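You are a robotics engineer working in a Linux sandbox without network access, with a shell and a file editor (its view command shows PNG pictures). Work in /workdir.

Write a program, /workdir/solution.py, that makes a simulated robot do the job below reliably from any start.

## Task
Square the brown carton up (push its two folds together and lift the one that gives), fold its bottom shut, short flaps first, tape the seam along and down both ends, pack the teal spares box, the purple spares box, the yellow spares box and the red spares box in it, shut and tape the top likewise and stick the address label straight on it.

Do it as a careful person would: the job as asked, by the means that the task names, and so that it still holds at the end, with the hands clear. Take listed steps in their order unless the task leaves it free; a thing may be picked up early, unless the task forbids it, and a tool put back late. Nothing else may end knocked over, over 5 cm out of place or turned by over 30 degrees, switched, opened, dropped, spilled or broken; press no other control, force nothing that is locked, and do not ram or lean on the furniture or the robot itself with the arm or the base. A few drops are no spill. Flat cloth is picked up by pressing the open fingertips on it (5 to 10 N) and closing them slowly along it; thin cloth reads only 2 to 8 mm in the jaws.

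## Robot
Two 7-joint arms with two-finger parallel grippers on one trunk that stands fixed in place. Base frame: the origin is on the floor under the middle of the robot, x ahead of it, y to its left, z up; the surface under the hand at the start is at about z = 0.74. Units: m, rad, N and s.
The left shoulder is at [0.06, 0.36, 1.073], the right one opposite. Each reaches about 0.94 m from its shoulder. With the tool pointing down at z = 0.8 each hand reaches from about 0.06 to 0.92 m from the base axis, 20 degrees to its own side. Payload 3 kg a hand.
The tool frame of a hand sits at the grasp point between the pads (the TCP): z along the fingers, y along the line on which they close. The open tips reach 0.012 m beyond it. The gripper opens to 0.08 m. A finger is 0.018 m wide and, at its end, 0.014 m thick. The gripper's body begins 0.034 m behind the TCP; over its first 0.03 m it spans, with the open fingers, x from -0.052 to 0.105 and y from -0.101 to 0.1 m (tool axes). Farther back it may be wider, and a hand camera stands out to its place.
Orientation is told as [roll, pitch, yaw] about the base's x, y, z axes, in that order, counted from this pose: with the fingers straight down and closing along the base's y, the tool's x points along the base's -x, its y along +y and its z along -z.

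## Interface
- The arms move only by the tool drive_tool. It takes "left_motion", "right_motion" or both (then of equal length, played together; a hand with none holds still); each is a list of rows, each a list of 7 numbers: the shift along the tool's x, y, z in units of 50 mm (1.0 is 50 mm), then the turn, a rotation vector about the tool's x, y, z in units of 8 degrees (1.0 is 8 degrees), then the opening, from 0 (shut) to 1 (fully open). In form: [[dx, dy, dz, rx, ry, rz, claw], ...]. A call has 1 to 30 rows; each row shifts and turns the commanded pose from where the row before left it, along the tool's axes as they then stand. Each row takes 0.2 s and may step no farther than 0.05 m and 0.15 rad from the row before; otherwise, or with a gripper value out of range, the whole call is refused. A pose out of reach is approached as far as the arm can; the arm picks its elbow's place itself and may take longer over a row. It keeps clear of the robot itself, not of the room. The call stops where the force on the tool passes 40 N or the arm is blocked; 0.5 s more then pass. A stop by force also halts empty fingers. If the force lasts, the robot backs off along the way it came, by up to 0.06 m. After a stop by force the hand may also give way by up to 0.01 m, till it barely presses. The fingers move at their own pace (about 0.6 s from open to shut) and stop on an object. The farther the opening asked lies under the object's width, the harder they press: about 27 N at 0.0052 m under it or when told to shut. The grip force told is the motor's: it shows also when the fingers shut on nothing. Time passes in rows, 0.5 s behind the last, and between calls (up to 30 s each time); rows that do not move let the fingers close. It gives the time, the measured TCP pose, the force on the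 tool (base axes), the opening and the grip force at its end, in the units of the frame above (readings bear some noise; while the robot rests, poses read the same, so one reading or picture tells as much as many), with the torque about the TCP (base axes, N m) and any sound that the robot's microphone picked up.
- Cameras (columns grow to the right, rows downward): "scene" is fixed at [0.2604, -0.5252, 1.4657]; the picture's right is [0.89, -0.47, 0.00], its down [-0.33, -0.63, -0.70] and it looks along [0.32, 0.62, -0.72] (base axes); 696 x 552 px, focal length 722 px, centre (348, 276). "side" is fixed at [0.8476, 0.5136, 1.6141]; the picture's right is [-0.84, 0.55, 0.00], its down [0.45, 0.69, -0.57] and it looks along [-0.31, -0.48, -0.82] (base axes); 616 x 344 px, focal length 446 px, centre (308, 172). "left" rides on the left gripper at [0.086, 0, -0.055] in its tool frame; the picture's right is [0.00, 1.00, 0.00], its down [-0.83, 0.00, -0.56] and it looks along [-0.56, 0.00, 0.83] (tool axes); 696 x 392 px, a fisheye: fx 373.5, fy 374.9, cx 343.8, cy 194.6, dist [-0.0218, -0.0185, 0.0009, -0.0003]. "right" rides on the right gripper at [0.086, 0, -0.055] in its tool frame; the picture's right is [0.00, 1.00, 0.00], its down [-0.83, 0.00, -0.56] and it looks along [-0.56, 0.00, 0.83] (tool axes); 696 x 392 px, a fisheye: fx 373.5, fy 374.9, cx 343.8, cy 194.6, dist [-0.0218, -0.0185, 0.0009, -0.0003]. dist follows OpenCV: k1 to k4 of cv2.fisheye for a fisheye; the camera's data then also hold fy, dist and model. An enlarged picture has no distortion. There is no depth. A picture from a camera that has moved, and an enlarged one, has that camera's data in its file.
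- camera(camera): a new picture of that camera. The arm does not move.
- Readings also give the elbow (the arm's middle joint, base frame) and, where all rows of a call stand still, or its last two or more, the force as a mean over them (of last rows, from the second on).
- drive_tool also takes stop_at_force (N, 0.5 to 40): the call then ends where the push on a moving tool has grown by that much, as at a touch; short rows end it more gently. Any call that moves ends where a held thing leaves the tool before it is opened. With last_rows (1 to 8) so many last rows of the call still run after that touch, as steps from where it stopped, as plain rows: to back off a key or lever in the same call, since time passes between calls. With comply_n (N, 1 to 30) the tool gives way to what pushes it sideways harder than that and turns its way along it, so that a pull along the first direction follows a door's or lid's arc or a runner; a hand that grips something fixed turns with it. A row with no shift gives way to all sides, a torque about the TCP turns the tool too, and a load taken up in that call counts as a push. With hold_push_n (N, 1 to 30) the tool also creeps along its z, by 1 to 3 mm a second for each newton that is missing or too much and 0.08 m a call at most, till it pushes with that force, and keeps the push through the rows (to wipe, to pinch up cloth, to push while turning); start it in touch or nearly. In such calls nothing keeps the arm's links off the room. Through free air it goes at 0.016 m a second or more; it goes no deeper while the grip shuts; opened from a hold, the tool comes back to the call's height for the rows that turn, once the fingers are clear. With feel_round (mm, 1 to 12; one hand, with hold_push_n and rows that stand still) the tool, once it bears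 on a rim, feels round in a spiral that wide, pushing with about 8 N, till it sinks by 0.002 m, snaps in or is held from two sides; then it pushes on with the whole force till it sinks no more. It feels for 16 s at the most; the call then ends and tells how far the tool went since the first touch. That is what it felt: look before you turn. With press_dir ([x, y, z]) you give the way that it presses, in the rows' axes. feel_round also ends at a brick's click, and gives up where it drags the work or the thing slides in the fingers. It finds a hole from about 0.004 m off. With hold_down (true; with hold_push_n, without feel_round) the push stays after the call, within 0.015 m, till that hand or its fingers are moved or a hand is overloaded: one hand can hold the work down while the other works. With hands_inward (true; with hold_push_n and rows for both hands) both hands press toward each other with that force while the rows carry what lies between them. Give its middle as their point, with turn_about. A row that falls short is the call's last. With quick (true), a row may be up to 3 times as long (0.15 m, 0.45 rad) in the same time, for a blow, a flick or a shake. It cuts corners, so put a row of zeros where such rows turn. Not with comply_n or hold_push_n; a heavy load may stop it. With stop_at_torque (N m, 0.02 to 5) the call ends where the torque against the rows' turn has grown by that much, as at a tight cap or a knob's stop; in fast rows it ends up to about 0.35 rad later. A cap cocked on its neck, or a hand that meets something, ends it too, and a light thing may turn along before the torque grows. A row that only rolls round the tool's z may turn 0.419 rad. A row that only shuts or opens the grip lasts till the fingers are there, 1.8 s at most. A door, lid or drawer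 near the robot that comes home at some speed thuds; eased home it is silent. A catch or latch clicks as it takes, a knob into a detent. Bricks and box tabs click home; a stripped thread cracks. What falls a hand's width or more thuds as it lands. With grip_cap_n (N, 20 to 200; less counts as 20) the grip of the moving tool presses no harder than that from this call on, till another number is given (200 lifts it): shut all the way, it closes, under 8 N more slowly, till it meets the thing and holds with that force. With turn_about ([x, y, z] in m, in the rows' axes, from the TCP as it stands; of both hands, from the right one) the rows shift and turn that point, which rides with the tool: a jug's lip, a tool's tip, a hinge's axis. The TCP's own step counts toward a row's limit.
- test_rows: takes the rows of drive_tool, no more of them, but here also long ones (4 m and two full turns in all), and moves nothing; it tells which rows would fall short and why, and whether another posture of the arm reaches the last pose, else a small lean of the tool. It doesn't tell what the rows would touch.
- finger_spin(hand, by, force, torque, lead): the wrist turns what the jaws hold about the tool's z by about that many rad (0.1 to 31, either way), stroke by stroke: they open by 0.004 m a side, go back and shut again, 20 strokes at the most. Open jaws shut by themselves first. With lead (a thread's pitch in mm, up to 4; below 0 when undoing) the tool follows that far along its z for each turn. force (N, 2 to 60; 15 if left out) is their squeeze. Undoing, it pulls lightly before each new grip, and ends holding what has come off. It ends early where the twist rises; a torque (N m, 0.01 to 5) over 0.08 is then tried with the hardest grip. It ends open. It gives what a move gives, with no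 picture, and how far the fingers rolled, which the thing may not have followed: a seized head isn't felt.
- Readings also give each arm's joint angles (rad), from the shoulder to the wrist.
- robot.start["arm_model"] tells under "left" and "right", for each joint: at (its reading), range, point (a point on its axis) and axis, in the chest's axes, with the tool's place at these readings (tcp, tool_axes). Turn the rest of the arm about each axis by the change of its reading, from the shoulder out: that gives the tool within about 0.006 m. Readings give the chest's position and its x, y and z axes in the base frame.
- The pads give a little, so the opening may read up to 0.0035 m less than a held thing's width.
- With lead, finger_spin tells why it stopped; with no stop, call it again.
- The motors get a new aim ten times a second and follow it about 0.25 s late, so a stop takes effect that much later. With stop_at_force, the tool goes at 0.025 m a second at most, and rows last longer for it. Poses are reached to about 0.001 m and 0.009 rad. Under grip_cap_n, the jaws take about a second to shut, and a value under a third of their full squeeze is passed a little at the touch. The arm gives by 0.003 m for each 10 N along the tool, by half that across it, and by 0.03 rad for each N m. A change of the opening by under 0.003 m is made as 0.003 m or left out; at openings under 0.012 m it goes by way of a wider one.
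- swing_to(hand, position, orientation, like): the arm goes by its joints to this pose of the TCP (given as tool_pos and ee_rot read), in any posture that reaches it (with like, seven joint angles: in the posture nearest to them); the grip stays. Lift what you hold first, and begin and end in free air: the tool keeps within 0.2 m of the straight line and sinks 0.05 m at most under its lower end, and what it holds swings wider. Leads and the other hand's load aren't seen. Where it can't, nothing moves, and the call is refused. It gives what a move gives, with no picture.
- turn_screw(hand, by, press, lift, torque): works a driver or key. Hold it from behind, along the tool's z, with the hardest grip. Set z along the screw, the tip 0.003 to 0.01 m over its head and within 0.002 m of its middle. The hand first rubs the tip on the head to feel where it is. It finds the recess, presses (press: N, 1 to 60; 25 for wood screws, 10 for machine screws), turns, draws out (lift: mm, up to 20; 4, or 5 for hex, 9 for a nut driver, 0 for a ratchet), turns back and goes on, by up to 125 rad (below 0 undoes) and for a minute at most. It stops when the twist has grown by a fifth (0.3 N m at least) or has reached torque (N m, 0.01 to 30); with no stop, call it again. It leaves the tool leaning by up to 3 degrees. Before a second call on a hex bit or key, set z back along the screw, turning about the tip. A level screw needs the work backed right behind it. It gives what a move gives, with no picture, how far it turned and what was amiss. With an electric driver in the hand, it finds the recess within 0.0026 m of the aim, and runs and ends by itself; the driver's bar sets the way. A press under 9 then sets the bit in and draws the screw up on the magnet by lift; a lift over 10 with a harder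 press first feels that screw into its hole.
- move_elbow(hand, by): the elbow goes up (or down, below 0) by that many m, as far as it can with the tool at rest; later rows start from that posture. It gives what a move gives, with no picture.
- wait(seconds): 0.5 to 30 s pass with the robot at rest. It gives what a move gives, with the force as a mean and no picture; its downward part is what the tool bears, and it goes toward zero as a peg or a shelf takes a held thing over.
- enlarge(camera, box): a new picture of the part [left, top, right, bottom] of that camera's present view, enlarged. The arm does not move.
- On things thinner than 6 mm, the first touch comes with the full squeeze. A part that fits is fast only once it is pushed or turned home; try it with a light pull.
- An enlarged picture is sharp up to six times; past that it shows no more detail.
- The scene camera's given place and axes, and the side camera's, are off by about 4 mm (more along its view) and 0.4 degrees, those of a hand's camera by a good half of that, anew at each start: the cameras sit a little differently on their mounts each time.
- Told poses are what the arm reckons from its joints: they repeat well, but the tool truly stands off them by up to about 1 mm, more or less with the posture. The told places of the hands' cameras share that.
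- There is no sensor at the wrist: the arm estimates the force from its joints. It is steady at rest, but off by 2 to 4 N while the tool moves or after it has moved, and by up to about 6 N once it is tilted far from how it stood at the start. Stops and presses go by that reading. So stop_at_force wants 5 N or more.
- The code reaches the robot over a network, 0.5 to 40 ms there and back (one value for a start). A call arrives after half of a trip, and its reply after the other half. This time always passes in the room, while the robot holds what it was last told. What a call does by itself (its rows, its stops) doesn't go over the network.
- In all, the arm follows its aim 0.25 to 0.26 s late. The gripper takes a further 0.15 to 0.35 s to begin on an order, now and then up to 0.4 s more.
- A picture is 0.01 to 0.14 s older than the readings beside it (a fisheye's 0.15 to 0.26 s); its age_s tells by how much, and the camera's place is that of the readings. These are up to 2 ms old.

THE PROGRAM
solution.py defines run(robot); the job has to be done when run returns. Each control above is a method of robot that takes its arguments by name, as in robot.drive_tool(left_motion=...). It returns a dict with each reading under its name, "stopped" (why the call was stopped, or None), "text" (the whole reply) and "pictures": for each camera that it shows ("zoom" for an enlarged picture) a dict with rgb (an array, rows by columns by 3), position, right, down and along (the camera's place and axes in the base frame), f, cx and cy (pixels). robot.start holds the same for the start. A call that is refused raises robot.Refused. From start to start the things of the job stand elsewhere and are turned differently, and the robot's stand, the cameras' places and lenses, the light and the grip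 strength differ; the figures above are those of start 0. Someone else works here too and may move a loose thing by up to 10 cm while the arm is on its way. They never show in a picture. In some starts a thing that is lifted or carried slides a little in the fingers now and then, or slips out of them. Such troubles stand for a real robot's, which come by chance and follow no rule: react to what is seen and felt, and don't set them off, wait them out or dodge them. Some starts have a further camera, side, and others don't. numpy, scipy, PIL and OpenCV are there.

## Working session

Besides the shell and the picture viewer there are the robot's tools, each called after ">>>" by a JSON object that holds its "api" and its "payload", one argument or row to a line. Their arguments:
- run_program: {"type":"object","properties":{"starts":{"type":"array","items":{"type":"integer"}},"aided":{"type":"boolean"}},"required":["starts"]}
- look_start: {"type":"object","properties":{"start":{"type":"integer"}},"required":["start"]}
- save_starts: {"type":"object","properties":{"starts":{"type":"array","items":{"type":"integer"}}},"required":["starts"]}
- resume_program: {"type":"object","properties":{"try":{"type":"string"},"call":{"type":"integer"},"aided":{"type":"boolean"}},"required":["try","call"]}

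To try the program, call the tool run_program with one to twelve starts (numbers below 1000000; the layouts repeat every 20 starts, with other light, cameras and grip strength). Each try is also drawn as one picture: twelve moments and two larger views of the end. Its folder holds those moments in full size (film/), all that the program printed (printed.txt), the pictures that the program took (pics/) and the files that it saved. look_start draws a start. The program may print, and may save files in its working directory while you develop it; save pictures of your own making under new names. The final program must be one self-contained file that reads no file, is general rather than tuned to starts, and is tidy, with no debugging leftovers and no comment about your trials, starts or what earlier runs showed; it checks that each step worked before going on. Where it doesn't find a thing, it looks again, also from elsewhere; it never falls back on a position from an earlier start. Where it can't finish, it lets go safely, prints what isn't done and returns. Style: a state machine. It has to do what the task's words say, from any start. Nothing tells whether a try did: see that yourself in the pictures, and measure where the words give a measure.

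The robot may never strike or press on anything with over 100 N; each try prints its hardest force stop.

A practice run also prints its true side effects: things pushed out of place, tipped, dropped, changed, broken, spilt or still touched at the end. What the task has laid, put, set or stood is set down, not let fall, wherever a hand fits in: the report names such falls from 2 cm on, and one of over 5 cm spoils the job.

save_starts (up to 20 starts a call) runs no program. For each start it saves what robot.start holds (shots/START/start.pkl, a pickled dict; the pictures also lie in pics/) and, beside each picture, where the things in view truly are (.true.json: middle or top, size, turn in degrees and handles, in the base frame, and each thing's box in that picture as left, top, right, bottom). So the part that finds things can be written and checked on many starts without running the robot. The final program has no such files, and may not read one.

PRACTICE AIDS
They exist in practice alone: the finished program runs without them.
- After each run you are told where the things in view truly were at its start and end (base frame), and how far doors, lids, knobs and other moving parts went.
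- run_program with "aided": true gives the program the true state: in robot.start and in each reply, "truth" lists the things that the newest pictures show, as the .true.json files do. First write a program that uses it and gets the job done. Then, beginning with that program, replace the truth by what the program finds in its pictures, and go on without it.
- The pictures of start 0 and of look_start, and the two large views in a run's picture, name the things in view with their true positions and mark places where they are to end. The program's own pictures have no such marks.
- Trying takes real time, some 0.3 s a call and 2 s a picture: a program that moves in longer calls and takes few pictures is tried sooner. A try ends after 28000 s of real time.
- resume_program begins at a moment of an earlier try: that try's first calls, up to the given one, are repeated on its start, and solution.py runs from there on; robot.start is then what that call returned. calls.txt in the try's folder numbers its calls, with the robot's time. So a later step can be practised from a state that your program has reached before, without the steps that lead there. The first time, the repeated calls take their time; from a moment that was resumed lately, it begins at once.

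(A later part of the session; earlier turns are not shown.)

```bash
cd /workdir && sed -n 420,700p src/p5_job.py
```

```text
                                     FlatCarton(*frame.origin[:2], frame.yaw))
        if isinstance(carton, FlatCarton):
            return self.clear
        self.done = 1
        if not carton.lying:
            return self.spread
        self.turn_over(STAND_UP, self.stages(self.place)[0])
        return self.stand_up

    def spread(self):
        """Bend the long flaps outward, out of the way of the short ones."""
        carton = self.look_at_flaps((0, 0), (88, 20))
        arms, top = self.arms, carton.top
        first = np.clip(carton.flaps[2:].max(), 0, 35)
        self.come_to_carton(*pair(in_long_flap, top, first, 0.01, 0.05))
        angles = np.linspace(-10, -38 if carton.shut else -30, 3)
        arms.both([pair(in_long_flap, top, first, 0.012)]
                  + [pair(in_long_flap, top, angle) for angle in angles], step=0.01, hold=3)
        arms.both([pair(in_long_flap, top, -5, 0.004, above) for above in (0, 0.05)], step=0.02)
        return self.pack if carton.shut else self.fold_short

    def fold_short(self):
        """Fold the short flaps in, well past level, so that they stay down."""
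        carton = self.look_at_flaps((0, -12), (88, -12))
        if carton.flaps[2:].max() > -3:
            return self.spread
        arms, top = self.arms, carton.top
        self.come_to_carton(*pair(on_short_flap, top, 0, 0.012, 0.05))
        arms.both([pair(on_short_flap, top, 0, 0.012)], step=0.02)
        arms.both([pair(on_short_flap, top, a) for a in np.linspace(0, 159, 18)[1:]],
                  step=0.012, hold=2)
        arms.wait(25)
        arms.both([pair(on_short_flap, top, a) for a in np.linspace(159, 70, 10)[1:]], step=0.012)
        arms.both([pair(on_short_flap, top, 70, 0, 0.08)])
        return self.fold_long

    def fold_long(self):
        """Fold the long flaps down over the short ones."""
        carton = self.look_at_flaps((88, -12), (88, 50))
        if carton.flaps[2:].min() > 35:
            return self.tape
        if carton.flaps[:2].min() < 60 or carton.flaps[2:].max() > -3:
            return self.fold_short
        arms, top = self.arms, carton.top
        self.come_to_carton(*pair(on_long_flap, top, -20, 0.014, 0.05))
        arms.both([pair(on_long_flap, top, -20, 0.012)]
                  + [pair(on_long_flap, top, a) for a in np.linspace(-20, 91, 16)],
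                  step=0.012, hold=2)
        arms.wait(20)
        arms.both([pair(on_long_flap, top, 91, 0, 0.08)], step=0.01)
        return self.tape

    def tape(self):
        """Tape the seam from the far end to the near one while the left hand holds it shut."""
        carton = self.look_at_flaps((88, 50), (88, 85))
        if carton.flaps[2:].min() < 35:
            return self.fold_long
        self.done = 5 if carton.shut else 2
        if astray(carton.frame, self.place):
            self.shift_carton(self.place)
            return self.tape
        arms, top = self.arms, carton.top.moved(z=SKIN)
        arms.rest(*HANDS)
        self.take_gun()
        arms.move(viewpoint(top(0.04, -0.18, 0.1), 0.4, top.yaw - 90, 55),
                  [GUN_ALOFT, gun_at(top, 0.06, 0.04, 10, y=-0.18)], hold=1)
        self.check_hold(*self.shoot('left'))
        if abs(self.held.values[0]) > 0.006 or abs(self.held.values[3]) > 8:
            raise Trouble('the tape gun has slid in the fingers')
        arms.travel(left=on_seam(top, 0.08), hold=1)
        if not self.still_there(copy.deepcopy(carton), self.shoot('left')):
            raise Trouble('the carton has moved')
        arms.go('left', on_seam(top, 0.04))
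        arms.go('left', on_seam(top, -0.005), step=0.006, hold=2)
        self.tape_far_end(top)
        arms.go('left', [Goal(top(-0.05, 0, 0.05)), Goal(top(-0.04, 0.12, 0.08)), beside_seam(top, 0.03)])
        arms.go('left', beside_seam(top, -0.008), step=0.008, hold=2)
        self.tape_near_end(top)
        arms.go('left', beside_seam(top, 0.1))
        self.put_down(self.gun_place)
        return self.check_tape

    def roll(self, top, *path, step=0.008):
        """Take the roller along a path of (x, z, slant); True if tape is heard to unwind."""
        self.arms.heard = ''
        self.arms.go('right', [self.held.corrected(gun_at(top, *place)) for place in path],
                     step=step, turn=3.5, hold=2)
        return 'rip' in self.arms.heard

    def tape_far_end(self, top):
        """Press the tape's end onto the far wall and roll up over the edge."""
        arms, r, wall = self.arms, ROLLER_RADIUS, HALF_LENGTH + SKIN
        arms.go('right', [gun_at(top, 0.15, 0.03, 0, y=-0.05), gun_at(top, 0.15, -0.03, 5)])
        self.check_hold()
        self.roll(top, (wall + r + 0.006, -TAPE_LEG, 5))
        for x in wall + r - np.arange(0.005, 0.016, 0.002):
            if self.roll(top, (x, -TAPE_LEG, 5), step=0.004):
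                break
        x -= 0.004
        self.roll(top, (x, -TAPE_LEG, 5))
        if not self.roll(top, (x, 0.004, 5)):
            raise Trouble('the tape does not stick to the far wall')
        self.roll(top, (x, r + 0.003, 5), (wall - 0.012, r + 0.003, 5), step=0.004)
        free = arms.force('right')[2]
        self.roll(top, (wall - 0.014, r - 0.005, 5), step=0.004)
        push = arms.force('right')[2] - free
        self.held.values[0] -= np.clip(push - 12, -10, 10) * 0.0004
        self.roll(top, (wall - 0.018, r - 0.005, 5), (0.07, r - 0.005, 5))

    def tape_near_end(self, top):
        """Roll along the seam and down the near wall, and cut the tape there."""
        r, wall = ROLLER_RADIUS, -HALF_LENGTH - SKIN
        self.check_hold()
        if not self.roll(top, (wall + 0.004, r - 0.005, 5)):
            raise Trouble('the tape does not stick to the seam')
        self.roll(top, *((wall + 0.004, r + 0.001, slant) for slant in np.linspace(5, 72, 11)))
        self.check_hold()
        clear = wall - r - 0.006
        self.roll(top, (wall - 0.009, r + 0.001, 72), (clear, 0.005, 72), (clear, -0.01, 72))
        for x in wall - r + np.arange(0.005, 0.018, 0.003):
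            self.roll(top, (x, -0.01, 72), step=0.004)
            if self.roll(top, (x, -TAPE_LEG, 72)):
                break
            self.roll(top, (x - 0.004, -0.01, 72))
        self.roll(top, *((x - 0.009, -TAPE_LEG, slant) for slant in np.linspace(72, 36, 7)))
        for x in x + np.arange(-0.006, 0.009, 0.002):
            if 'snap' in self.arms.heard:
                break
            self.roll(top, (x, -TAPE_LEG, 36), step=0.004)
        if 'snap' not in self.arms.heard:
            raise Trouble('the tape was not cut')
        self.roll(top, (wall - 0.045, -TAPE_LEG, 36))

    def check_tape(self):
        """See that the flaps stay shut and the tape runs along the seam and down both ends."""
        carton = self.look_at_flaps((88, 85), (88, 50))
        top, views = carton.top.moved(z=SKIN), self.shoot(*HANDS)
        views += self.look(**{hand: viewpoint(top(s * 0.1, 0, -0.02), 0.3, top.yaw - s * 90 - 60, 35)
                              for hand, s in SIDE.items()})
        if carton.flaps[2:].min() < 70 or not tape_shows(views, top):
            print('check_tape: the tape is not as it should be')
            return self.tape
        self.done = 6 if carton.shut else 3
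        return self.stick_label if carton.shut else self.lay_down

    def lay_down(self):
        """Turn the carton onto its side."""
        frame = self.carton.frame
        if self.look_at_carton(Carton(frame, False, False, 88, 85), Carton(frame, True, True)).lying:
            return self.set_upright
        lying = self.stages(self.place)[1]
        if astray(self.carton.frame, lying.frame):
            self.shift_carton(lying.frame)
        else:
            self.turn_over(LAY_DOWN, lying)
        return self.lay_down

    def set_upright(self):
        """Turn the carton onto its taped bottom."""
        frame = self.carton.frame
        if not self.look_at_carton(Carton(frame, True, True), Carton(frame, False, True)).lying:
            return self.spread
        self.turn_over(SET_UPRIGHT, Carton(self.place, lying=False, shut=True))
        return self.set_upright

    def pack(self):
        """See which boxes are in the carton, and fetch the next one."""
        carton = self.look_at_flaps((0, -14))
        self.arms.rest('left')
        view, = self.look(right=viewpoint(carton.frame(z=0.05), 0.36, carton.frame.yaw + 90, 3))
        self.boxes = [box for box in self.boxes if area_inside(view, carton, box) < 0.0005]
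        if not self.boxes:
            self.done = 4
            return self.fold_short
        if carton.flaps[2:].max() > -6:
            return self.spread
        self.locate(*self.boxes)
        self.arms.rest('right')
        box = self.boxes[0]
        obstacles = [carton, *self.others(box)]
        if best_grasp(box, True, obstacles) or not self.make_room(body_points(carton)):
            self.take_box(box, True, obstacles)
            self.set_in(box)
        return self.pack

    def set_in(self, box):
        """Lower the held box onto the lower of the two piles in the carton, if it has room there."""
        arms, frame = self.arms, self.carton.frame
        for side in sorted(self.piles, key=self.piles.get):
            R = frame.R @ rz(side * 90) @ ry(PACKING_TILT) @ DOWN
            above, near, lowest = (Goal(frame(0, side * 0.021, z), R, 0.0) for z in (0.26, 0.16, 0.057))
            arms.travel(left=above, hold=1)
            self.check_hold()
            if abs(self.held.values[3]) > 9:
                raise Trouble(f'the {box.colour} box has slid in the fingers')
            if not self.still_there(copy.deepcopy(self.carton), self.shoot('right')):
                raise Trouble('the carton has moved')
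            arms.settle('left')
            arms.go('left', near, step=0.02)
            touched = arms.go('left', lowest, step=0.005, hold=2, touch=9)
            reached = arms.pose('left')[0][2] - TABLE + grip_depth(box, True)
            self.piles[side] = reached if touched else self.piles[side] + box.size[2]
            if reached < PILE_LIMIT:
                arms.go('left', Goal(grip=(box.size[1] + 0.012) / OPENING), hold=3)
                self.held = None
                arms.go('left', Goal(above.p), step=0.02)
                return
            arms.go('left', above, step=0.02)
        raise Trouble(f'the {box.colour} box does not go in')

    def stick_label(self):
        """Peel the label off its feeder, lay it beside the seam and press it on."""
        arms, label = self.arms, self.label
        view = viewpoint(label.frame(z=FEEDER_HEIGHT), 0.24, label.frame.yaw, 15)
        if not self.find(label, self.look(left=view)):
            self.locate(label)
            raise Trouble('the label has moved')
        first, before, under, pinch = label_pinch(label)
        upright = pinching(label.frame.yaw, 90)
        arms.travel(left=Goal(first.p + 0.08 * UP, upright, first.grip))
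        arms.go('left', first, hold=1)
        arms.settle('left')
        arms.go('left', [before, under], step=0.01, hold=2)
        arms.go('left', pinch, step=0.004, hold=2)
        arms.go('left', Goal(grip=0.0), hold=4)
        arms.go('left', [Goal(pinch.p + label.frame.R @ vec(x, 0, z)) for x, z in
                         ((0.005, 0.02), (0.022, 0.05), (0.04, 0.08), (0.04, 0.13))], step=0.008, hold=2)
        face = label.frame.to_base(lattice((-0.01, 0.02, 0.05), (-0.033, 0, 0.033), [FEEDER_HEIGHT]))
        if np.nanmean(share(self.shoot('left'), 'white', face)) > 0.4:
            raise Trouble('the label is still on its feeder')
        if not self.still_there(copy.deepcopy(self.carton), self.shoot('right')):
            top = self.carton.top
            self.find(self.carton, self.look(right=viewpoint(top(), 0.4, top.yaw + 90, 32)))
        spot = self.carton.top.moved(y=LABEL_OFFSET, z=SKIN)
        arms.go('left', [Goal(arms.aim['left'][0] + vec(-0.03, 0, 0.06), upright),
                         Goal(spot(-0.01, 0, 0.16), pinching(spot.yaw, 90)),
                         Goal(spot(-0.005, 0, 0.12), pinching(spot.yaw, 45))], hold=2)
        arms.go('left', [Goal(spot(x, 0, z), pinching(spot.yaw, steep)) for x, z, steep in
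                         ((-0.005, 0.085, 45), (-0.015, 0.07, 45), (-0.026, 0.052, 46),
                          (-0.034, 0.038, 48))], step=0.005, hold=2)
        R = spot.R @ rx(10) @ ry(22) @ rz(170) @ DOWN
        touching = spot(0.046, 0, 0.009 * sin(22) + 0.014 * sin(10)) - TIP * R[:, 2]
        away = Goal(spot(0.13, -0.12, 0.13), rz(160) @ DOWN, 0.0)
        arms.travel(right=away)
        arms.go('right', [Goal(spot(0.1, 0, 0.06), R), Goal(touching + 0.02 * UP)], hold=1)
        arms.go('right', Goal(touching - 0.004 * UP), step=0.004, hold=2)
        arms.go('left', Goal(spot(-0.03, 0, 0.04), grip=0.15), hold=3)
        arms.go('left', Goal(spot(-0.065, 0, 0.045)), step=0.003, hold=2)
        arms.go('left', Goal(spot(-0.104, 0.02, 0.1)))
        arms.go('right', [Goal(spot(0.06, 0, 0.05)), away])
        arms.rest('right')
        arms.travel(left=Goal(spot(0.04, 0, 0.04), spot.R @ DOWN, 0.0))
        for x in (0.04, 0.0, -0.04):
            arms.go('left', [Goal(spot(x, 0, 0.03)), Goal(spot(x, 0, TIP - 0.004))], step=0.006, hold=2)
            arms.go('left', Goal(spot(x, 0, 0.04)), step=0.01)
        return self.finish

    def finish(self):
        """See that the label sticks straight, and leave the gun where it was found."""
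        top = self.carton.top
        stuck = Label(*top(y=LABEL_OFFSET)[:2], top.yaw)
        stuck.base = top.origin[2] + SKIN - FEEDER_HEIGHT
        fit([stuck], self.look(left=viewpoint(top(), 0.3, top.yaw, 10)), reaches=(24, 12, 6, 3))
        if stuck.support > SURE and abs(stuck.frame.yaw - top.yaw) < 5:
            self.done = 7
        if self.parked or self.gun.dropped:
            self.arms.rest('left')
            self.shift_gun(-self.parked)
        return None


def run(robot):
    Job(robot).run()
```

```bash
cd /workdir && cat src/p4_poses.py
```

```text
# ------------------------------------------------------------ room for a hand

ROOM = 0.006                            # the least gap between a hand and a thing
HAND_BODY = np.concatenate([
    lattice((-0.022, 0, 0.022), np.linspace(-0.101, 0.101, 21), [-0.034]),
    lattice((-0.022, 0, 0.022), np.linspace(-0.101, 0.101, 11), (-0.07, -0.105)),
    lattice((-0.052, -0.038, 0.035), np.linspace(-0.03, 0.03, 7), (-0.036, -0.07, -0.105)),
    lattice(np.linspace(0.05, 0.11, 6), (-0.015, 0, 0.015), (-0.043, -0.081)),
    *[level(circle(vec(0, 0), 0.048, 10), z) for z in (-0.13, -0.16, -0.19, -0.22, -0.25)]])
ARM_UNDERSIDE = np.concatenate([level(circle(vec(0, 0), 0.09, 8), -0.02),
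                                level(circle(vec(0, 0), 0.05, 8), -0.065)])


def hand_points(goals):
    """Points on a hand's surface at each of these goals."""
    clouds = []
    for p, R, grip in goals:
        fingers = [(x, s * (grip * OPENING / 2 + y), z) for x in (-0.009, 0.009) for s in (1, -1)
                   for y, z in ((0, TIP), (0.014, TIP), (0.018, -0.008), (0.026, -0.025))]
        clouds.append(np.concatenate([HAND_BODY, fingers]) @ R.T + p)
    return np.concatenate(clouds)


def body_points(thing):
    """Points that fill a thing's lower part."""
    return thing.frame.to_base(np.concatenate([
        lattice(np.linspace(x0, x1, int((x1 - x0) / 0.02) + 2),
                np.linspace(y0, y1, int((y1 - y0) / 0.02) + 2), [0.005, min(height, 0.08)])
        for x0, x1, y0, y1, height in thing.blocks]))


def clearance(points, things):
    """The least distance from the points to the things; below 0 inside one."""
    least = 1.0
    for thing in things:
        x, y, z = thing.frame.to_local(points).T.copy()
        for x0, x1, y0, y1, height in thing.blocks:
            outside = np.array([np.maximum(x0 - x, x - x1), np.maximum(y0 - y, y - y1), z - height])
            depth = outside.max(axis=0).min()
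            if depth < least:
                distance = np.linalg.norm(np.maximum(outside, 0), axis=0).min()
                least = min(least, depth if depth < 0 else distance)
    return least


def swept(pairs):
    return hand_points([goal for pair in pairs for goal in pair])


# --------------------------------------------------------- poses of the hands

FINGER_EDGE = vec(0.009, 0.0, TIP)      # the fingertips' edge on the camera's side


def pair(goal_of, *args):
    """The goals of both hands; goal_of takes +1 for the left one, -1 for the right."""
    return goal_of(1, *args), goal_of(-1, *args)


def leaning(s, lean, twist):
    """Tool axes leaning out to side s; twist 90 has the camera inside, -90 outside."""
    return rx(-s * lean) @ rz(s * twist) @ DOWN


def on_fold(s, flat, angle, roll, corner, sink):
    """Fingertips on a fold, with the walls opened to angle and the long one raised by roll."""
    own, other = (roll, angle - roll) if s > 0 else (angle - roll, roll)
    length, under = (0.22, 0.002) if s > 0 else (0.16, 0.007 + sink)
    squeeze = np.interp(angle, [2, 8, 20, 40, 70], [0.013, 0.011, 0.004, 0.002, 0.001])
    R = flat.R @ leaning(s, np.clip(other - 28, 0, 52), -s * 90)
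    y = corner + s * (length * cos(own) + 2 * SKIN * sin(max(own, other)) - squeeze)
    z = 2 * SKIN * max(cos(own), cos(other)) + length * sin(own)
    return Goal(flat(0, y, z) - R @ (FINGER_EDGE * (-s, 1, 1) - under * UP), R, 0.6)


OVERBEND = 135                          # the creases give only when bent well past square
LYING_CORNER = 0.09


def squaring_approach(flat):
    def beside(s, gap, height):
        goal = on_fold(s, flat, 2, 0, -0.03, 0)
        return goal._replace(p=goal.p + flat.R @ vec(0, s * (0.013 + gap), height))
    return [pair(beside, *place) for place in ((0.008, 0.12), (0.008, 0.03), (0.004, 0.0))]


def squaring_arc(flat, angles):
    return [pair(on_fold, flat, angle, np.interp(angle, [16, 60, 180], [0, 30, 90]),
                 np.interp(angle, [40, 70, 130], [-0.03, -0.005, LYING_CORNER]),
                 np.interp(angle, [60, OVERBEND], [0, 0.003])) for angle in angles]


def squaring_lay_down(flat):
    pairs = []
    for u in np.linspace(0, 1, 26)[1:]:
        angle = np.interp(u, [0, 0.4, 1], [OVERBEND, 108, 93])
        short = np.interp(u, [0, 0.4, 1], [OVERBEND / 2, 45, 12])
        pairs.append(pair(on_fold, flat, angle, angle - short, LYING_CORNER, 0.003))
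    return pairs


def squaring_release(flat):
    left, right = squaring_lay_down(flat)[-1]
    return [(left._replace(p=flat(0, y, z) - left.R @ (FINGER_EDGE * (-1, 1, 1))),
             right._replace(p=right.p + flat.R @ vec(0, -away, up)))
            for y, z, away, up in ((0.082, 0.2225, 0.04, 0.0), (0.1, 0.226, 0.04, 0.01),
                                   (0.11, 0.25, 0.04, 0.08))]


def squaring_sweep(flat):
    pairs = (squaring_approach(flat) + squaring_arc(flat, np.linspace(2, OVERBEND, 14))
             + squaring_lay_down(flat)[::4] + squaring_release(flat))
    return swept(pairs)


def over_side(s, carton):
    """Halfway between fingers down and a hold on the carton's side."""
    return Goal(carton.frame(0, s * 0.17, carton.middle + 0.2),
                carton.frame.R @ leaning(s, 30, 60), 1.0)


def on_side(s, top, gap, above=0.0):
    """Fingertips from above on a long wall, a little under its upper edge."""
    R = top.R @ leaning(s, 33, -90)
    return Goal(top(0, s * (HALF_WIDTH + SKIN + gap), above - 0.03) - R @ (FINGER_EDGE * (-1, 1, 1)), R, 1.0)


class Turn:
    """A quarter turn of the carton between both hands, near side up."""

    def __init__(self, grip, swing, slope=12.0, late=0.0):
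        self.grip = grip                # the fingertips' x and z from the walls' middle
        self.swing, self.slope = swing, slope
        self.late = late                # the share of the turn that keeps the first yaw

    def hold(self, s, middle, yaw, turned, gap, swing=None):
        axes = rz(yaw) @ ry(turned)
        R = axes @ ry(self.swing if swing is None else swing) @ leaning(s, 90 - self.slope, 90)
        tips = middle + axes @ vec(self.grip[0], s * (HALF_WIDTH + SKIN + gap), self.grip[1])
        return Goal(tips - R @ FINGER_EDGE, R, 1.0)

    def at(self, carton, turned, gap, above=0.0, swing=None):
        middle = carton.frame(z=carton.middle + above)
        return pair(self.hold, middle, carton.frame.yaw, turned, gap, swing)

    def carry(self, start, end, gap):
        pairs = []
        for u in np.linspace(0, 1, 19):
            middle = start.frame() + u * (end.frame() - start.frame())
            middle[2] += 0.012 + end.middle * sin(90 * u) + start.middle * cos(90 * u)
            yaw = np.interp(u, [self.late, 1], [start.frame.yaw, end.frame.yaw])
            pairs.append(pair(self.hold, middle, yaw, 90 * u, gap))
        return pairs

    def sweep(self, start, end):
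        """Points of all the room that the hands and the carton need."""
        pairs = [self.at(start, 0, 0.025), *self.carry(start, end, 0)[::3], self.at(end, 90, 0.025)]
        return np.concatenate([swept(pairs), body_points(start), body_points(end)])


STAND_UP = Turn((-0.005, 0.025), -50)
LAY_DOWN = Turn((-0.045, 0.0), -35)
SET_UPRIGHT = Turn((-0.035, 0.045), -90, slope=15, late=0.6)


def on_flap(hinge, out, angle, radius, R, face, gap, grip):
    """Fingertips on a flap folded in by angle; face +1 is its outer face, -1 its inner."""
    along = UP * cos(angle) - out * sin(angle)
    normal = face * (out * cos(angle) + UP * sin(angle))
    stand = 0.009 * abs(normal @ R[:, 0]) + (0.014 + grip * OPENING / 2) * abs(normal @ R[:, 1])
    return Goal(hinge + radius * along + (SKIN + stand + gap) * normal - TIP * R[:, 2], R, grip)


def on_short_flap(s, top, angle, gap=0.0, above=0.0):
    R = top.R @ (ry(4) @ rz(-123) if s > 0 else ry(-10) @ rz(57)) @ DOWN
    radius = np.interp(angle, [0, 90, 130, 160], [0.06, 0.05, 0.04, 0.036])
    return on_flap(top(s * HALF_LENGTH, 0, above - SHORT_DROP), top.R @ vec(s, 0, 0),
                   angle, radius, R, 1, gap, 0.0)


def on_long_flap(s, top, angle, gap=0.0, above=0.0):
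    R = top.R @ leaning(s, np.interp(angle, [0, 90], [35, 28]), -90)
    radius = np.interp(angle, [-20, 0, 90], [0.065, 0.058, 0.05])
    return on_flap(top(0, s * HALF_WIDTH, above), top.R @ vec(0, s, 0),
                   angle, radius, R, 1, gap, 1.0)


def in_long_flap(s, top, angle, gap=0.0, above=0.0):
    return on_flap(top(0, s * HALF_WIDTH, above), top.R @ vec(0, s, 0),
                   angle, 0.06, top.R @ leaning(s, 15, -90), -1, gap, 1.0)


def grip_depth(box, packing):
    """The tall boxes go in first and are taken at the top, as the hand cannot go deeper."""
    return 0.002 if packing and box.size[2] > 0.035 else 0.007


def box_grasps(box, packing):
    """Goals that hold a box; for packing, across its width and off its middle."""
    for quarter in range(4):
        yaw = box.frame.yaw + 90 * quarter
        length, width = box.size[quarter % 2], box.size[1 - quarter % 2]
        if abs(wrap(yaw - easy_yaw('left', box.frame()))) > 155 or width > (length if packing else 0.071):
            continue
        spare = length / 2 - 0.01
        choices = ([(PACKING_TILT, min(spare, 0.054 - length / 2))] if packing
                   else product((0, -20, 20, 40), (0, 0.7 * spare, -0.7 * spare)))
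        for tilt, back in choices:
            place = box.frame(z=box.size[2] - grip_depth(box, packing)) - back * rz(yaw)[:, 0]
            yield Goal(place, rz(yaw) @ ry(tilt) @ DOWN, min(1.0, (width + 0.018) / OPENING))


PACKING_TILT = 6


def backed(goal, distance):
    return goal._replace(p=goal.p - distance * goal.R[:, 2])


def carried(goal, before, after):
    """The goal that holds a thing at its new place as goal held it at the old."""
    turn = after.frame.R @ before.frame.R.T
    return Goal(after.frame() + turn @ (goal.p - before.frame()), turn @ goal.R, goal.grip)


def box_presses(box, shift):
    """Goals that press the shut fingertips on a box's top, far back so that it does not tip."""
    behind = -np.sign(np.round(box.frame.R.T @ shift, 3)) * (box.size / 2 - 0.004)
    for tilt, yaw in product((0, -25, 25, -45), (0, 45, -45, 90, -90)):
        R = rz(yaw) @ ry(tilt) @ DOWN
        tips = box.frame(*behind[:2], box.size[2] - 0.002 + 0.009 * sin(abs(tilt)))
        yield Goal(tips - TIP * R[:, 2], R, 0.0)


def flat_places(flat):
    """Places for the flat carton at which both wrists can square it, the nearest first."""
    yaw = np.clip(flat.yaw, -4, 12)
    shifts = sorted(product((0, -0.03, 0.03), np.arange(0, -0.15, -0.01)), key=np.linalg.norm)
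    return [Frame(*(flat.origin[:2] + shift), yaw) for shift in shifts]


def on_flat(s, flat):
    """Fingertips pressed on one half of the flat carton."""
    R = flat.R @ leaning(s, 10, -90)
    return Goal(flat(0, s * 0.085, 0.003) - R @ FINGER_EDGE, R, 0.5)


def within_reach(box):
    return 0.43 < box.values[0] < 0.78 and box.values[1] > 0


def left_arm_points(goals):
    """Points on the left hand and on the underside of its wrist at each of these goals."""
    clouds = [hand_points(goals)]
    for goal in goals:
        joint, axis = backed(goal, 0.21).p, goal.R[:, 2]
        inward = vec(0.2, 0.33, 1.3) - joint
        inward -= (inward @ axis) * axis
        for distance in (0.02, 0.09, 0.16):
            clouds.append(joint + distance * inward / np.linalg.norm(inward) + ARM_UNDERSIDE)
    return np.concatenate(clouds)


def best_grasp(box, packing, obstacles, least=0.004):
    """The grasp that keeps best clear of the obstacles, or None."""
    best, best_score = None, -np.inf
    for goal in box_grasps(box, packing):
        if any(apart(goal, failed) < 0.015 for failed in box.failed_grasps):
            continue
        points = left_arm_points([backed(goal, distance) for distance in (0, 0.03, 0.07, 0.13)])
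        lifted = body_points(box) + UP * 0.005 - 0.045 * goal.R[:, 2]
        room = min(clearance(points, obstacles), clearance(lifted, obstacles) + 0.004)
        height = points[:, 2].min() - TABLE
        score = (min(room, height + 0.006, 0.015) - 0.004 * np.hypot(*goal.R[:2, 2])
                 - 0.1 * np.linalg.norm((goal.p - box.frame())[:2])
                 - 0.00002 * abs(twist('left', goal) + 60))
        if room > least and height > 0.004 and score > best_score:
            best, best_score = goal, score
    return best


Move = namedtuple('Move', 'box moved drag')     # drag: the fingertips' way, or None to lift it


class Room:
    """Plans how to get the boxes off the points that the work needs, and fit to be packed."""

    def __init__(self, points, carton, upright, fixed):
        self.points, self.carton, self.upright, self.fixed = points, carton, upright, fixed

    def faults(self, boxes, moved=None):
        """For each box: 2 if it is in the way, 1 if it could not be packed in its turn."""
        return [2 if clearance(self.points, [box]) < (2 * ROOM if box is moved else ROOM / 2)
                else int(not best_grasp(box, True, [self.upright, *self.fixed, *boxes[k + 1:]],
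                                        0.008 if box is moved else 0.004))
                for k, box in enumerate(boxes)]

    def lifts(self, box, obstacles):
        grasp = best_grasp(box, False, obstacles)
        spots = sorted(product(np.arange(0.45, 0.73, 0.03), np.arange(0.14, 0.58, 0.03), (0, -90)),
                       key=lambda spot: np.hypot(*(spot[:2] - box.values[:2])) - spot[2] / 3000)
        for x, y, yaw in spots if grasp else ():
            moved = box.at(x, y, yaw + box.frame.yaw - twist('left', grasp))
            if (clearance(body_points(moved), obstacles) > 0.02
                    and clearance(self.points, [moved]) > 2 * ROOM
                    and clearance(left_arm_points([carried(grasp, box, moved)]), obstacles) > ROOM):
                yield Move(box, moved, None)

    def drags(self, box, obstacles):
        least = min(clearance(body_points(box), obstacles) - 0.001, ROOM)
        for distance, heading in product((0.035, 0.06, 0.09), (0, 180, 45, -45, 135, -135, 90, -90)):
            shift = box.frame.R @ rz(heading) @ vec(distance, 0, 0)
            moved = box.at(*(box.values[:2] + shift[:2]), box.frame.yaw)
            way = np.concatenate([body_points(box) + u * shift for u in (0.1, 0.3, 0.6)])
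            if (clearance(way, obstacles) > least and within_reach(moved)
                    and clearance(body_points(moved), obstacles) > 0.015):
                for start in box_presses(box, shift):
                    drag = [start, carried(start, box, moved)]
                    if clearance(left_arm_points([backed(start, 0.05), *drag]), obstacles) > ROOM:
                        yield Move(box, moved, drag)
                        break

    def moves(self, boxes, which, most=None):
        """The ways to move one of which, each with the boxes as they stand after it."""
        for kind, box in product((self.lifts, self.drags), which):
            others = [other for other in boxes if other is not box]
            for move in islice(kind(box, [self.carton, *self.fixed, *others]), most):
                yield move, [move.moved if other is box else other for other in boxes]

    def next_move(self, boxes):
        """A move that lessens the faults, alone or with one more; None if there is none."""
        faults = dict(zip(boxes, self.faults(boxes)))
        total, worst_first = sum(faults.values()), sorted(boxes, key=faults.get, reverse=True)
        for move, after in self.moves(boxes, worst_first if total else []):
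            if sum(self.faults(after, move.moved)) < total:
                return move
        for move, after in self.moves(boxes, worst_first if total else [], most=5):
            awkward = [box for box, fault in zip(after, self.faults(after)) if fault]
            if any(sum(self.faults(last, second.moved)) < total
                   for second, last in self.moves(after, awkward, most=10)):
                return move
        return None


GUN_HEIGHT = 1.15                       # of the TCP: the hanging gun clears the carton
GUN_ALOFT = Goal(vec(0.54, -0.4, 1.09), rz(-50) @ ry(60) @ DOWN, 0.0)   # between table and carton


def on_handle(gun, ahead=0.0, above=0.0, grip=0.7):
    return Goal(gun.frame(*(HANDLE + (ahead, 0, above))), gun.frame.R @ DOWN, grip)


def tipped(gun, pitch, above):
    """The goal that holds the gun tipped up, with its nose that far above the table.

    The wrist swings outward as the gun tips, so a far gun is drawn nearer meanwhile.
    """
    R = gun.frame.R @ ry(pitch)
    nearer = max(gun.values[0] - 0.6, 0) * sin(pitch) / sin(65)
    height = TABLE + above + (R @ (HANDLE - NOSE))[2]
    return Goal(at_height(gun.frame(*(HANDLE - (nearer, 0, 0))), height), R @ DOWN, 0.0)


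def lifting(thing, grasp):
    """The way off the table. The gun leaves it hanging, or it would turn in the fingers."""
    if isinstance(thing, Gun):
        return [tipped(thing, pitch, 0.002) for pitch in range(0, 51, 10)] + [tipped(thing, 65, 0.05)]
    return [backed(grasp, distance)._replace(grip=0.0) for distance in (0.0, 0.025, 0.06)]


def gun_at(top, x, z, slant, y=0.0):
    """The goal that puts the held gun's roller over the seam; slant 0 has the gun hanging."""
    ahead, up = top.R @ vec(sin(slant), 0, -cos(slant)), top.R @ vec(cos(slant), 0, sin(slant))
    arm = ROLLER - HANDLE
    return Goal(top(x, y, z) - arm[0] * ahead - arm[1] * up,
                np.stack([-ahead, up, -np.cross(ahead, up)], 1), 0.0)


def on_seam(top, above):
    """The left hand's fingertips on both long flaps."""
    return Goal(top(-0.03, 0, TIP + above), top.R @ ry(-10) @ DOWN, 0.7)


def beside_seam(top, above):
    """The left hand's fingertips on the left flap, with the hand leaning clear of the gun."""
    R = top.R @ leaning(1, 34, -90)
    return Goal(top(0, 0.067, above) - R @ FINGER_EDGE, R, 1.0)


def gun_points(goal):
    """Points of the hand and of the gun in it."""
    outline = np.concatenate([level(circle(ROLL, 0.055), z) for z in (0, 0.058)])
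    return np.concatenate([hand_points([goal]), (outline - HANDLE) @ (goal.R @ DOWN).T + goal.p])


def pinching(yaw, steep):
    """Tool axes that point along yaw, steep below level, and close over and under."""
    return rz(yaw) @ ry(steep - 90) @ rz(-90) @ DOWN


def label_pinch(label):
    """The way onto the label's free end: the lower finger slips under it and lifts it."""
    R = pinching(label.frame.yaw, 60)
    end, ahead = label.frame(-LABEL_LENGTH / 2, 0, FEEDER_HEIGHT), label.frame.R[:, 0]
    under = end + 0.004 * ahead - 0.011 * UP + 0.022 * (ahead * sin(60) + UP * cos(60))
    under = under - TIP * R[:, 2]
    places = (under - 0.006 * ahead - 0.05 * R[:, 2], under - 0.006 * ahead, under,
              end + 0.042 * ahead - 0.034 * R[:, 2] + 0.003 * UP)
    return [Goal(place, R, 0.55) for place in places]
```

```bash
cd /workdir && cat src/p3_things.py
```

```text
# -------------------------------------------------------------------- things

HALF_LENGTH, HALF_WIDTH = 0.112, 0.082  # to the middle of the carton's boards
HALF_HEIGHT = 0.051                     # to the hinges of the long flaps
SHORT_DROP = 0.004                      # the short flaps are hinged this much lower
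FLAP = 0.08
SKIN = 0.00175                          # half the thickness of the board
BOX_SIZES = {'teal': (0.075, 0.05, 0.04), 'purple': (0.07, 0.046, 0.042),
             'yellow': (0.048, 0.048, 0.032), 'red': (0.065, 0.04, 0.025)}
LABEL_LENGTH, LABEL_WIDTH = 0.114, 0.076
FEEDER_HEIGHT = 0.075
HANDLE = vec(-0.028, -0.017, 0.029)     # these four in the frame of the lying gun
ROLL = vec(0.037, 0.008, 0.029)
ROLLER = vec(0.141, -0.050, 0.029)
NOSE = vec(0.1535, -0.05, 0.0)
ROLLER_RADIUS = 0.0125


def lattice(x, y, z):
    return np.stack(np.meshgrid(x, y, z), -1).reshape(-1, 3)


def rim(x, y, z, count=3):
    """Points along the sides of a level rectangle with half sizes x and y."""
    corners = rectangle(-x, x, -y, y)
    steps = np.arange(count)[:, None, None] / count
    return level((corners + steps * (np.roll(corners, 1, 0) - corners)).reshape(-1, 2), z)


class FlatCarton(Thing):
    """The carton as it comes; its folds lie at y = +-0.19."""

    yaws = np.arange(-60, 61, 3)
    blocks = [(-0.132, 0.132, -0.192, 0.192, 0.013)]
    middle = 0.0

    def parts(self):
        panels = [(0.0505, -0.192, 0.192, 0.008), (0.1313, -0.187, 0.027, 0.0135),
                  (0.13, 0.033, 0.187, 0.007), (0.1313, -0.027, 0.187, 0.005)]
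        return [('brown', np.array([level(rectangle(-x, x, y0, y1), z)
                                    for x, y0, y1, z in panels]))]

    def marks(self):
        return [('brown', rim(0.122, 0.182, 0.01, 8))]


class Carton(Thing):
    """The squared carton, standing or lying with its working end towards the robot.

    Its further values are its skew and how far the four flaps of that end
    (two short, two long) are folded in. The other end is shut or stands open.
    """

    yaws = np.arange(-90, 90, 3)

    def __init__(self, frame, lying, shut, short=0.0, long=0.0, loose=10.0):
        self.lying, self.shut = lying, shut
        self.shape = [(0.0, 4.0)] + [(angle, loose) for angle in (short, short, long, long)]
        super().__init__(*frame.origin[:2], frame.yaw)
        self.below = HALF_HEIGHT + (SKIN if shut else FLAP)
        self.middle = HALF_LENGTH + SKIN if lying else self.below
        above = HALF_HEIGHT + SKIN + FLAP * cos(min(short, long))
        x, y = HALF_LENGTH + SKIN, HALF_WIDTH + SKIN - FLAP * sin(min(long, 0))
        self.blocks = [(-above, self.below, -y, y, 2 * x) if lying
                       else (-x, x, -y, y, self.below + above)]

    @property
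    def skew(self):
        return self.values[3]

    @property
    def flaps(self):
        return self.values[4:]

    @property
    def top(self):
        """The frame in the middle of the upper end, at the long flaps' hinges."""
        return self.frame.moved(z=self.middle + HALF_HEIGHT)

    def placed(self, points):
        if self.lying:
            points = points @ ry(-90).T
            points[..., 1] += (points[..., 2] + self.middle) * np.tan(np.radians(self.skew))
        else:
            points = points + points[..., 1:2] * vec(np.tan(np.radians(self.skew)), 0, 0)
        return points + self.middle * UP

    def parts(self):
        faces = []
        for k, out in enumerate((vec(1, 0, 0), vec(-1, 0, 0), vec(0, 1, 0), vec(0, -1, 0))):
            away, half = (HALF_LENGTH, HALF_WIDTH) if k < 2 else (HALF_WIDTH, HALF_LENGTH)
            hinge, along = HALF_HEIGHT - SHORT_DROP * (k < 2), np.cross(UP, out)
            outer, wide, narrow = out * (away + SKIN), along * (half + SKIN), along * (half - 0.004)
            strips = [(outer - hinge * UP, 2 * hinge * UP, wide),
                      (outer + hinge * UP,
                       FLAP * (UP * cos(self.flaps[k]) - out * sin(self.flaps[k])), narrow)]
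            if not self.shut:
                strips.append((outer - hinge * UP, -FLAP * UP, narrow))
            faces += [[a - w, a + w, a + run + w, a + run - w] for a, run, w in strips]
        if self.shut:
            faces.append(level(rectangle(-HALF_LENGTH, HALF_LENGTH, -HALF_WIDTH, HALF_WIDTH),
                               -HALF_HEIGHT))
        return [('brown', self.placed(np.array(faces)))]

    def marks(self):
        x, y = HALF_LENGTH - 0.004, HALF_WIDTH - 0.004
        heights = [0.006 - self.below, 0.0, HALF_HEIGHT - 0.006]
        if abs(self.flaps).max() < 20:
            heights.append(HALF_HEIGHT + FLAP - 0.015)
        return [('brown', self.placed(np.concatenate([rim(x, y, z, 2) for z in heights])))]


class Box(Thing):
    """A spares box; its size is along x, y and z."""

    yaws = np.arange(-90, 90, 10)

    def __init__(self, colour, size):
        super().__init__()
        self.colour, self.size = colour, vec(*size)
        self.failed_grasps = []

    @property
    def blocks(self):
        x, y, z = self.size
        return [(-x / 2, x / 2, -y / 2, y / 2, z)]

    def stances(self):
        """The box lying on each of its faces."""
        x, y, z = BOX_SIZES[self.colour]
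        return [Box(self.colour, size) for size in ((x, y, z), (x, z, y), (y, z, x))]

    def at(self, x, y, yaw):
        moved = Box(self.colour, self.size)
        moved.values[:] = moved.prior[:] = x, y, yaw
        return moved

    def parts(self):
        *sides, height = self.blocks[0]
        return [(self.colour, prism(rectangle(*sides), 0, height))]

    def marks(self):
        x, y, z = self.size
        return [(self.colour, rim(x / 2 - 0.005, y / 2 - 0.003, z - 0.004))]


class Label(Thing):
    """The label on its feeder; x points from its free end into the feeder."""

    yaws = np.arange(-180, 180, 6)
    blocks = [(-0.04, 0.086, -0.06, 0.06, FEEDER_HEIGHT),
              (-0.057, 0.0, -0.038, 0.038, FEEDER_HEIGHT)]

    def parts(self):
        x, y = LABEL_LENGTH / 2, LABEL_WIDTH / 2
        return [('white', level(rectangle(-x, x, -y, y), FEEDER_HEIGHT)[None])]

    def marks(self):
        around = [(x, y) for x in (-0.01, 0.02, 0.05, 0.075) for y in (-0.048, 0.048)]
        around += [(0.072, y) for y in (-0.025, 0, 0.025)]
        return [('white', rim(0.051, 0.033, FEEDER_HEIGHT)),
                ('dark', level(np.array(around), FEEDER_HEIGHT))]


class Gun(Thing):
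    """The tape gun on its side; x points from its handle to its roller."""

    yaws = np.arange(-180, 180, 5)
    blocks = [(-0.153, -0.02, -0.028, -0.006, 0.046), (-0.017, 0.091, -0.022, 0.038, 0.058),
              (0.007, 0.067, -0.046, 0.062, 0.058), (0.09, 0.154, -0.063, 0.0, 0.058)]

    def parts(self):
        y = HANDLE[1]
        return [('orange', prism(circle(ROLL, 0.054), 0.007, 0.0555)),
                ('red', level(circle(ROLL, 0.038), 0.0555)[None]),
                ('red', prism(rectangle(-0.1515, -0.022, y - 0.01, y + 0.01), 0.013, 0.045))]

    def marks(self):
        handle = np.c_[np.linspace(-0.145, -0.035, 8), np.full(8, HANDLE[1])]
        return [('orange', level(circle(ROLL, 0.046, 10), 0.055)),
                ('red', level(circle(ROLL, 0.028, 6), 0.055)), ('red', level(handle, 0.04))]


class Leaflet(Thing):
    """The leaflet that leans back behind the work; its foot lies along y."""

    yaws = np.arange(-30, 31, 3)
    blocks = [(0.51 * (z - 0.033), 0.25, -0.21, 0.21, z) for z in np.linspace(0.033, 0.265, 8)]

    @staticmethod
    def on_sheet(points):
        return np.c_[points[:, 0] * sin(27), points[:, 1], points[:, 0] * cos(27)]

    def parts(self):
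        return [('white', self.on_sheet(rectangle(0, 0.297, -0.21, 0.21))[None])]

    def marks(self):
        along = np.linspace(-0.2, 0.2, 11)
        sides = np.array([(0.035, -1), (0.035, 1), (0.07, -1), (0.07, 1)])
        return [('white', self.on_sheet(np.r_[np.c_[0 * along + 0.008, along], sides * (1, 0.203)])),
                ('dim', self.on_sheet(np.r_[np.c_[0 * along - 0.012, along], sides * (1, 0.222)]))]


class Wall(Thing):
    """The wall to the left of the table, with a margin."""

    blocks = [(-1.0, 2.0, -0.028, 1.0, 1.0)]

    def measure(self, views):
        """Its foot is where the views grow lighter most steeply."""
        along, across = np.arange(0.42, 0.6, 0.01), np.arange(0.48, 0.8, 0.004)
        points = lattice(along, across, [TABLE]).reshape(len(across), -1, 3)
        light = sum(np.median(sample(view.light, view.project(points)), axis=1) for view in views)
        self.values[1] = across[2 + np.argmax(light[4:] - light[:-4])]


def tape_shows(views, top):
    """True if tape covers the seam from both sides, all along and down both ends."""
    wall, across = HALF_LENGTH + SKIN, top.R[:, 1]
    stations = [(top(x), UP) for x in np.linspace(-0.1, 0.1, 9)]
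    stations += [(top(s * wall, 0, -down), s * top.R[:, 0])
                 for s in (1, -1) for down in (0.015, 0.024, 0.033)]

    def contrast(view, point, s):
        bands = point + s * np.linspace((0.004, 0.036), (0.013, 0.055), 5)[..., None] * across
        tape, board = np.median(sample(view.saturation, view.project(bands)), axis=0)
        return abs(tape - board)

    def faces(view, point, normal):
        sight = view.picture['position'] - point
        return sight @ normal > 0.25 * np.linalg.norm(sight)

    return all(any(contrast(view, point, s) > 0.07 for view in views if faces(view, point, normal))
               for point, normal in stations for s in (1, -1))


def area_inside(view, carton, box):
    """How much of a box's colour a view from above shows in the open carton."""
    points = lattice(np.arange(-0.1, 0.101, 0.004), np.arange(-0.072, 0.073, 0.004), [0.06])
    return np.nansum(share([view], box.colour, carton.frame.to_base(points))) * 0.004 ** 2


class Held(Thing):
    """A thing in a hand.

    Its values tell how it has slid along the tool's axes, turned about the
    tool's y, and sprung about its z.
    """

    def __init__(self, thing, hand, grasp, width):
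        super().__init__()
        self.values, self.prior = np.zeros((2, 5))
        self.spread = vec(0.005, 0.001, 0.005, 10, 3)
        self.thing, self.hand, self.grasp, self.width = thing, hand, grasp, width
        self.pose = grasp[:2]
        self.shapes = [(colour, (thing.frame.to_base(faces) - grasp.p) @ grasp.R)
                       for colour, faces in thing.parts()]

    @property
    def frame(self):
        return self

    def to_base(self, points):
        in_tool = points @ (ry(self.values[3]) @ rz(self.values[4])).T + self.values[:3]
        return in_tool @ self.pose[1].T + self.pose[0]

    def parts(self):
        return self.shapes

    def corrected(self, goal):
        """The goal that holds the thing as goal would, had it not slid."""
        x, _, z, turn, _ = self.values
        R = goal.R @ ry(-turn)
        return Goal(goal.p - R @ vec(x, 0, z), R, 0.0)
```

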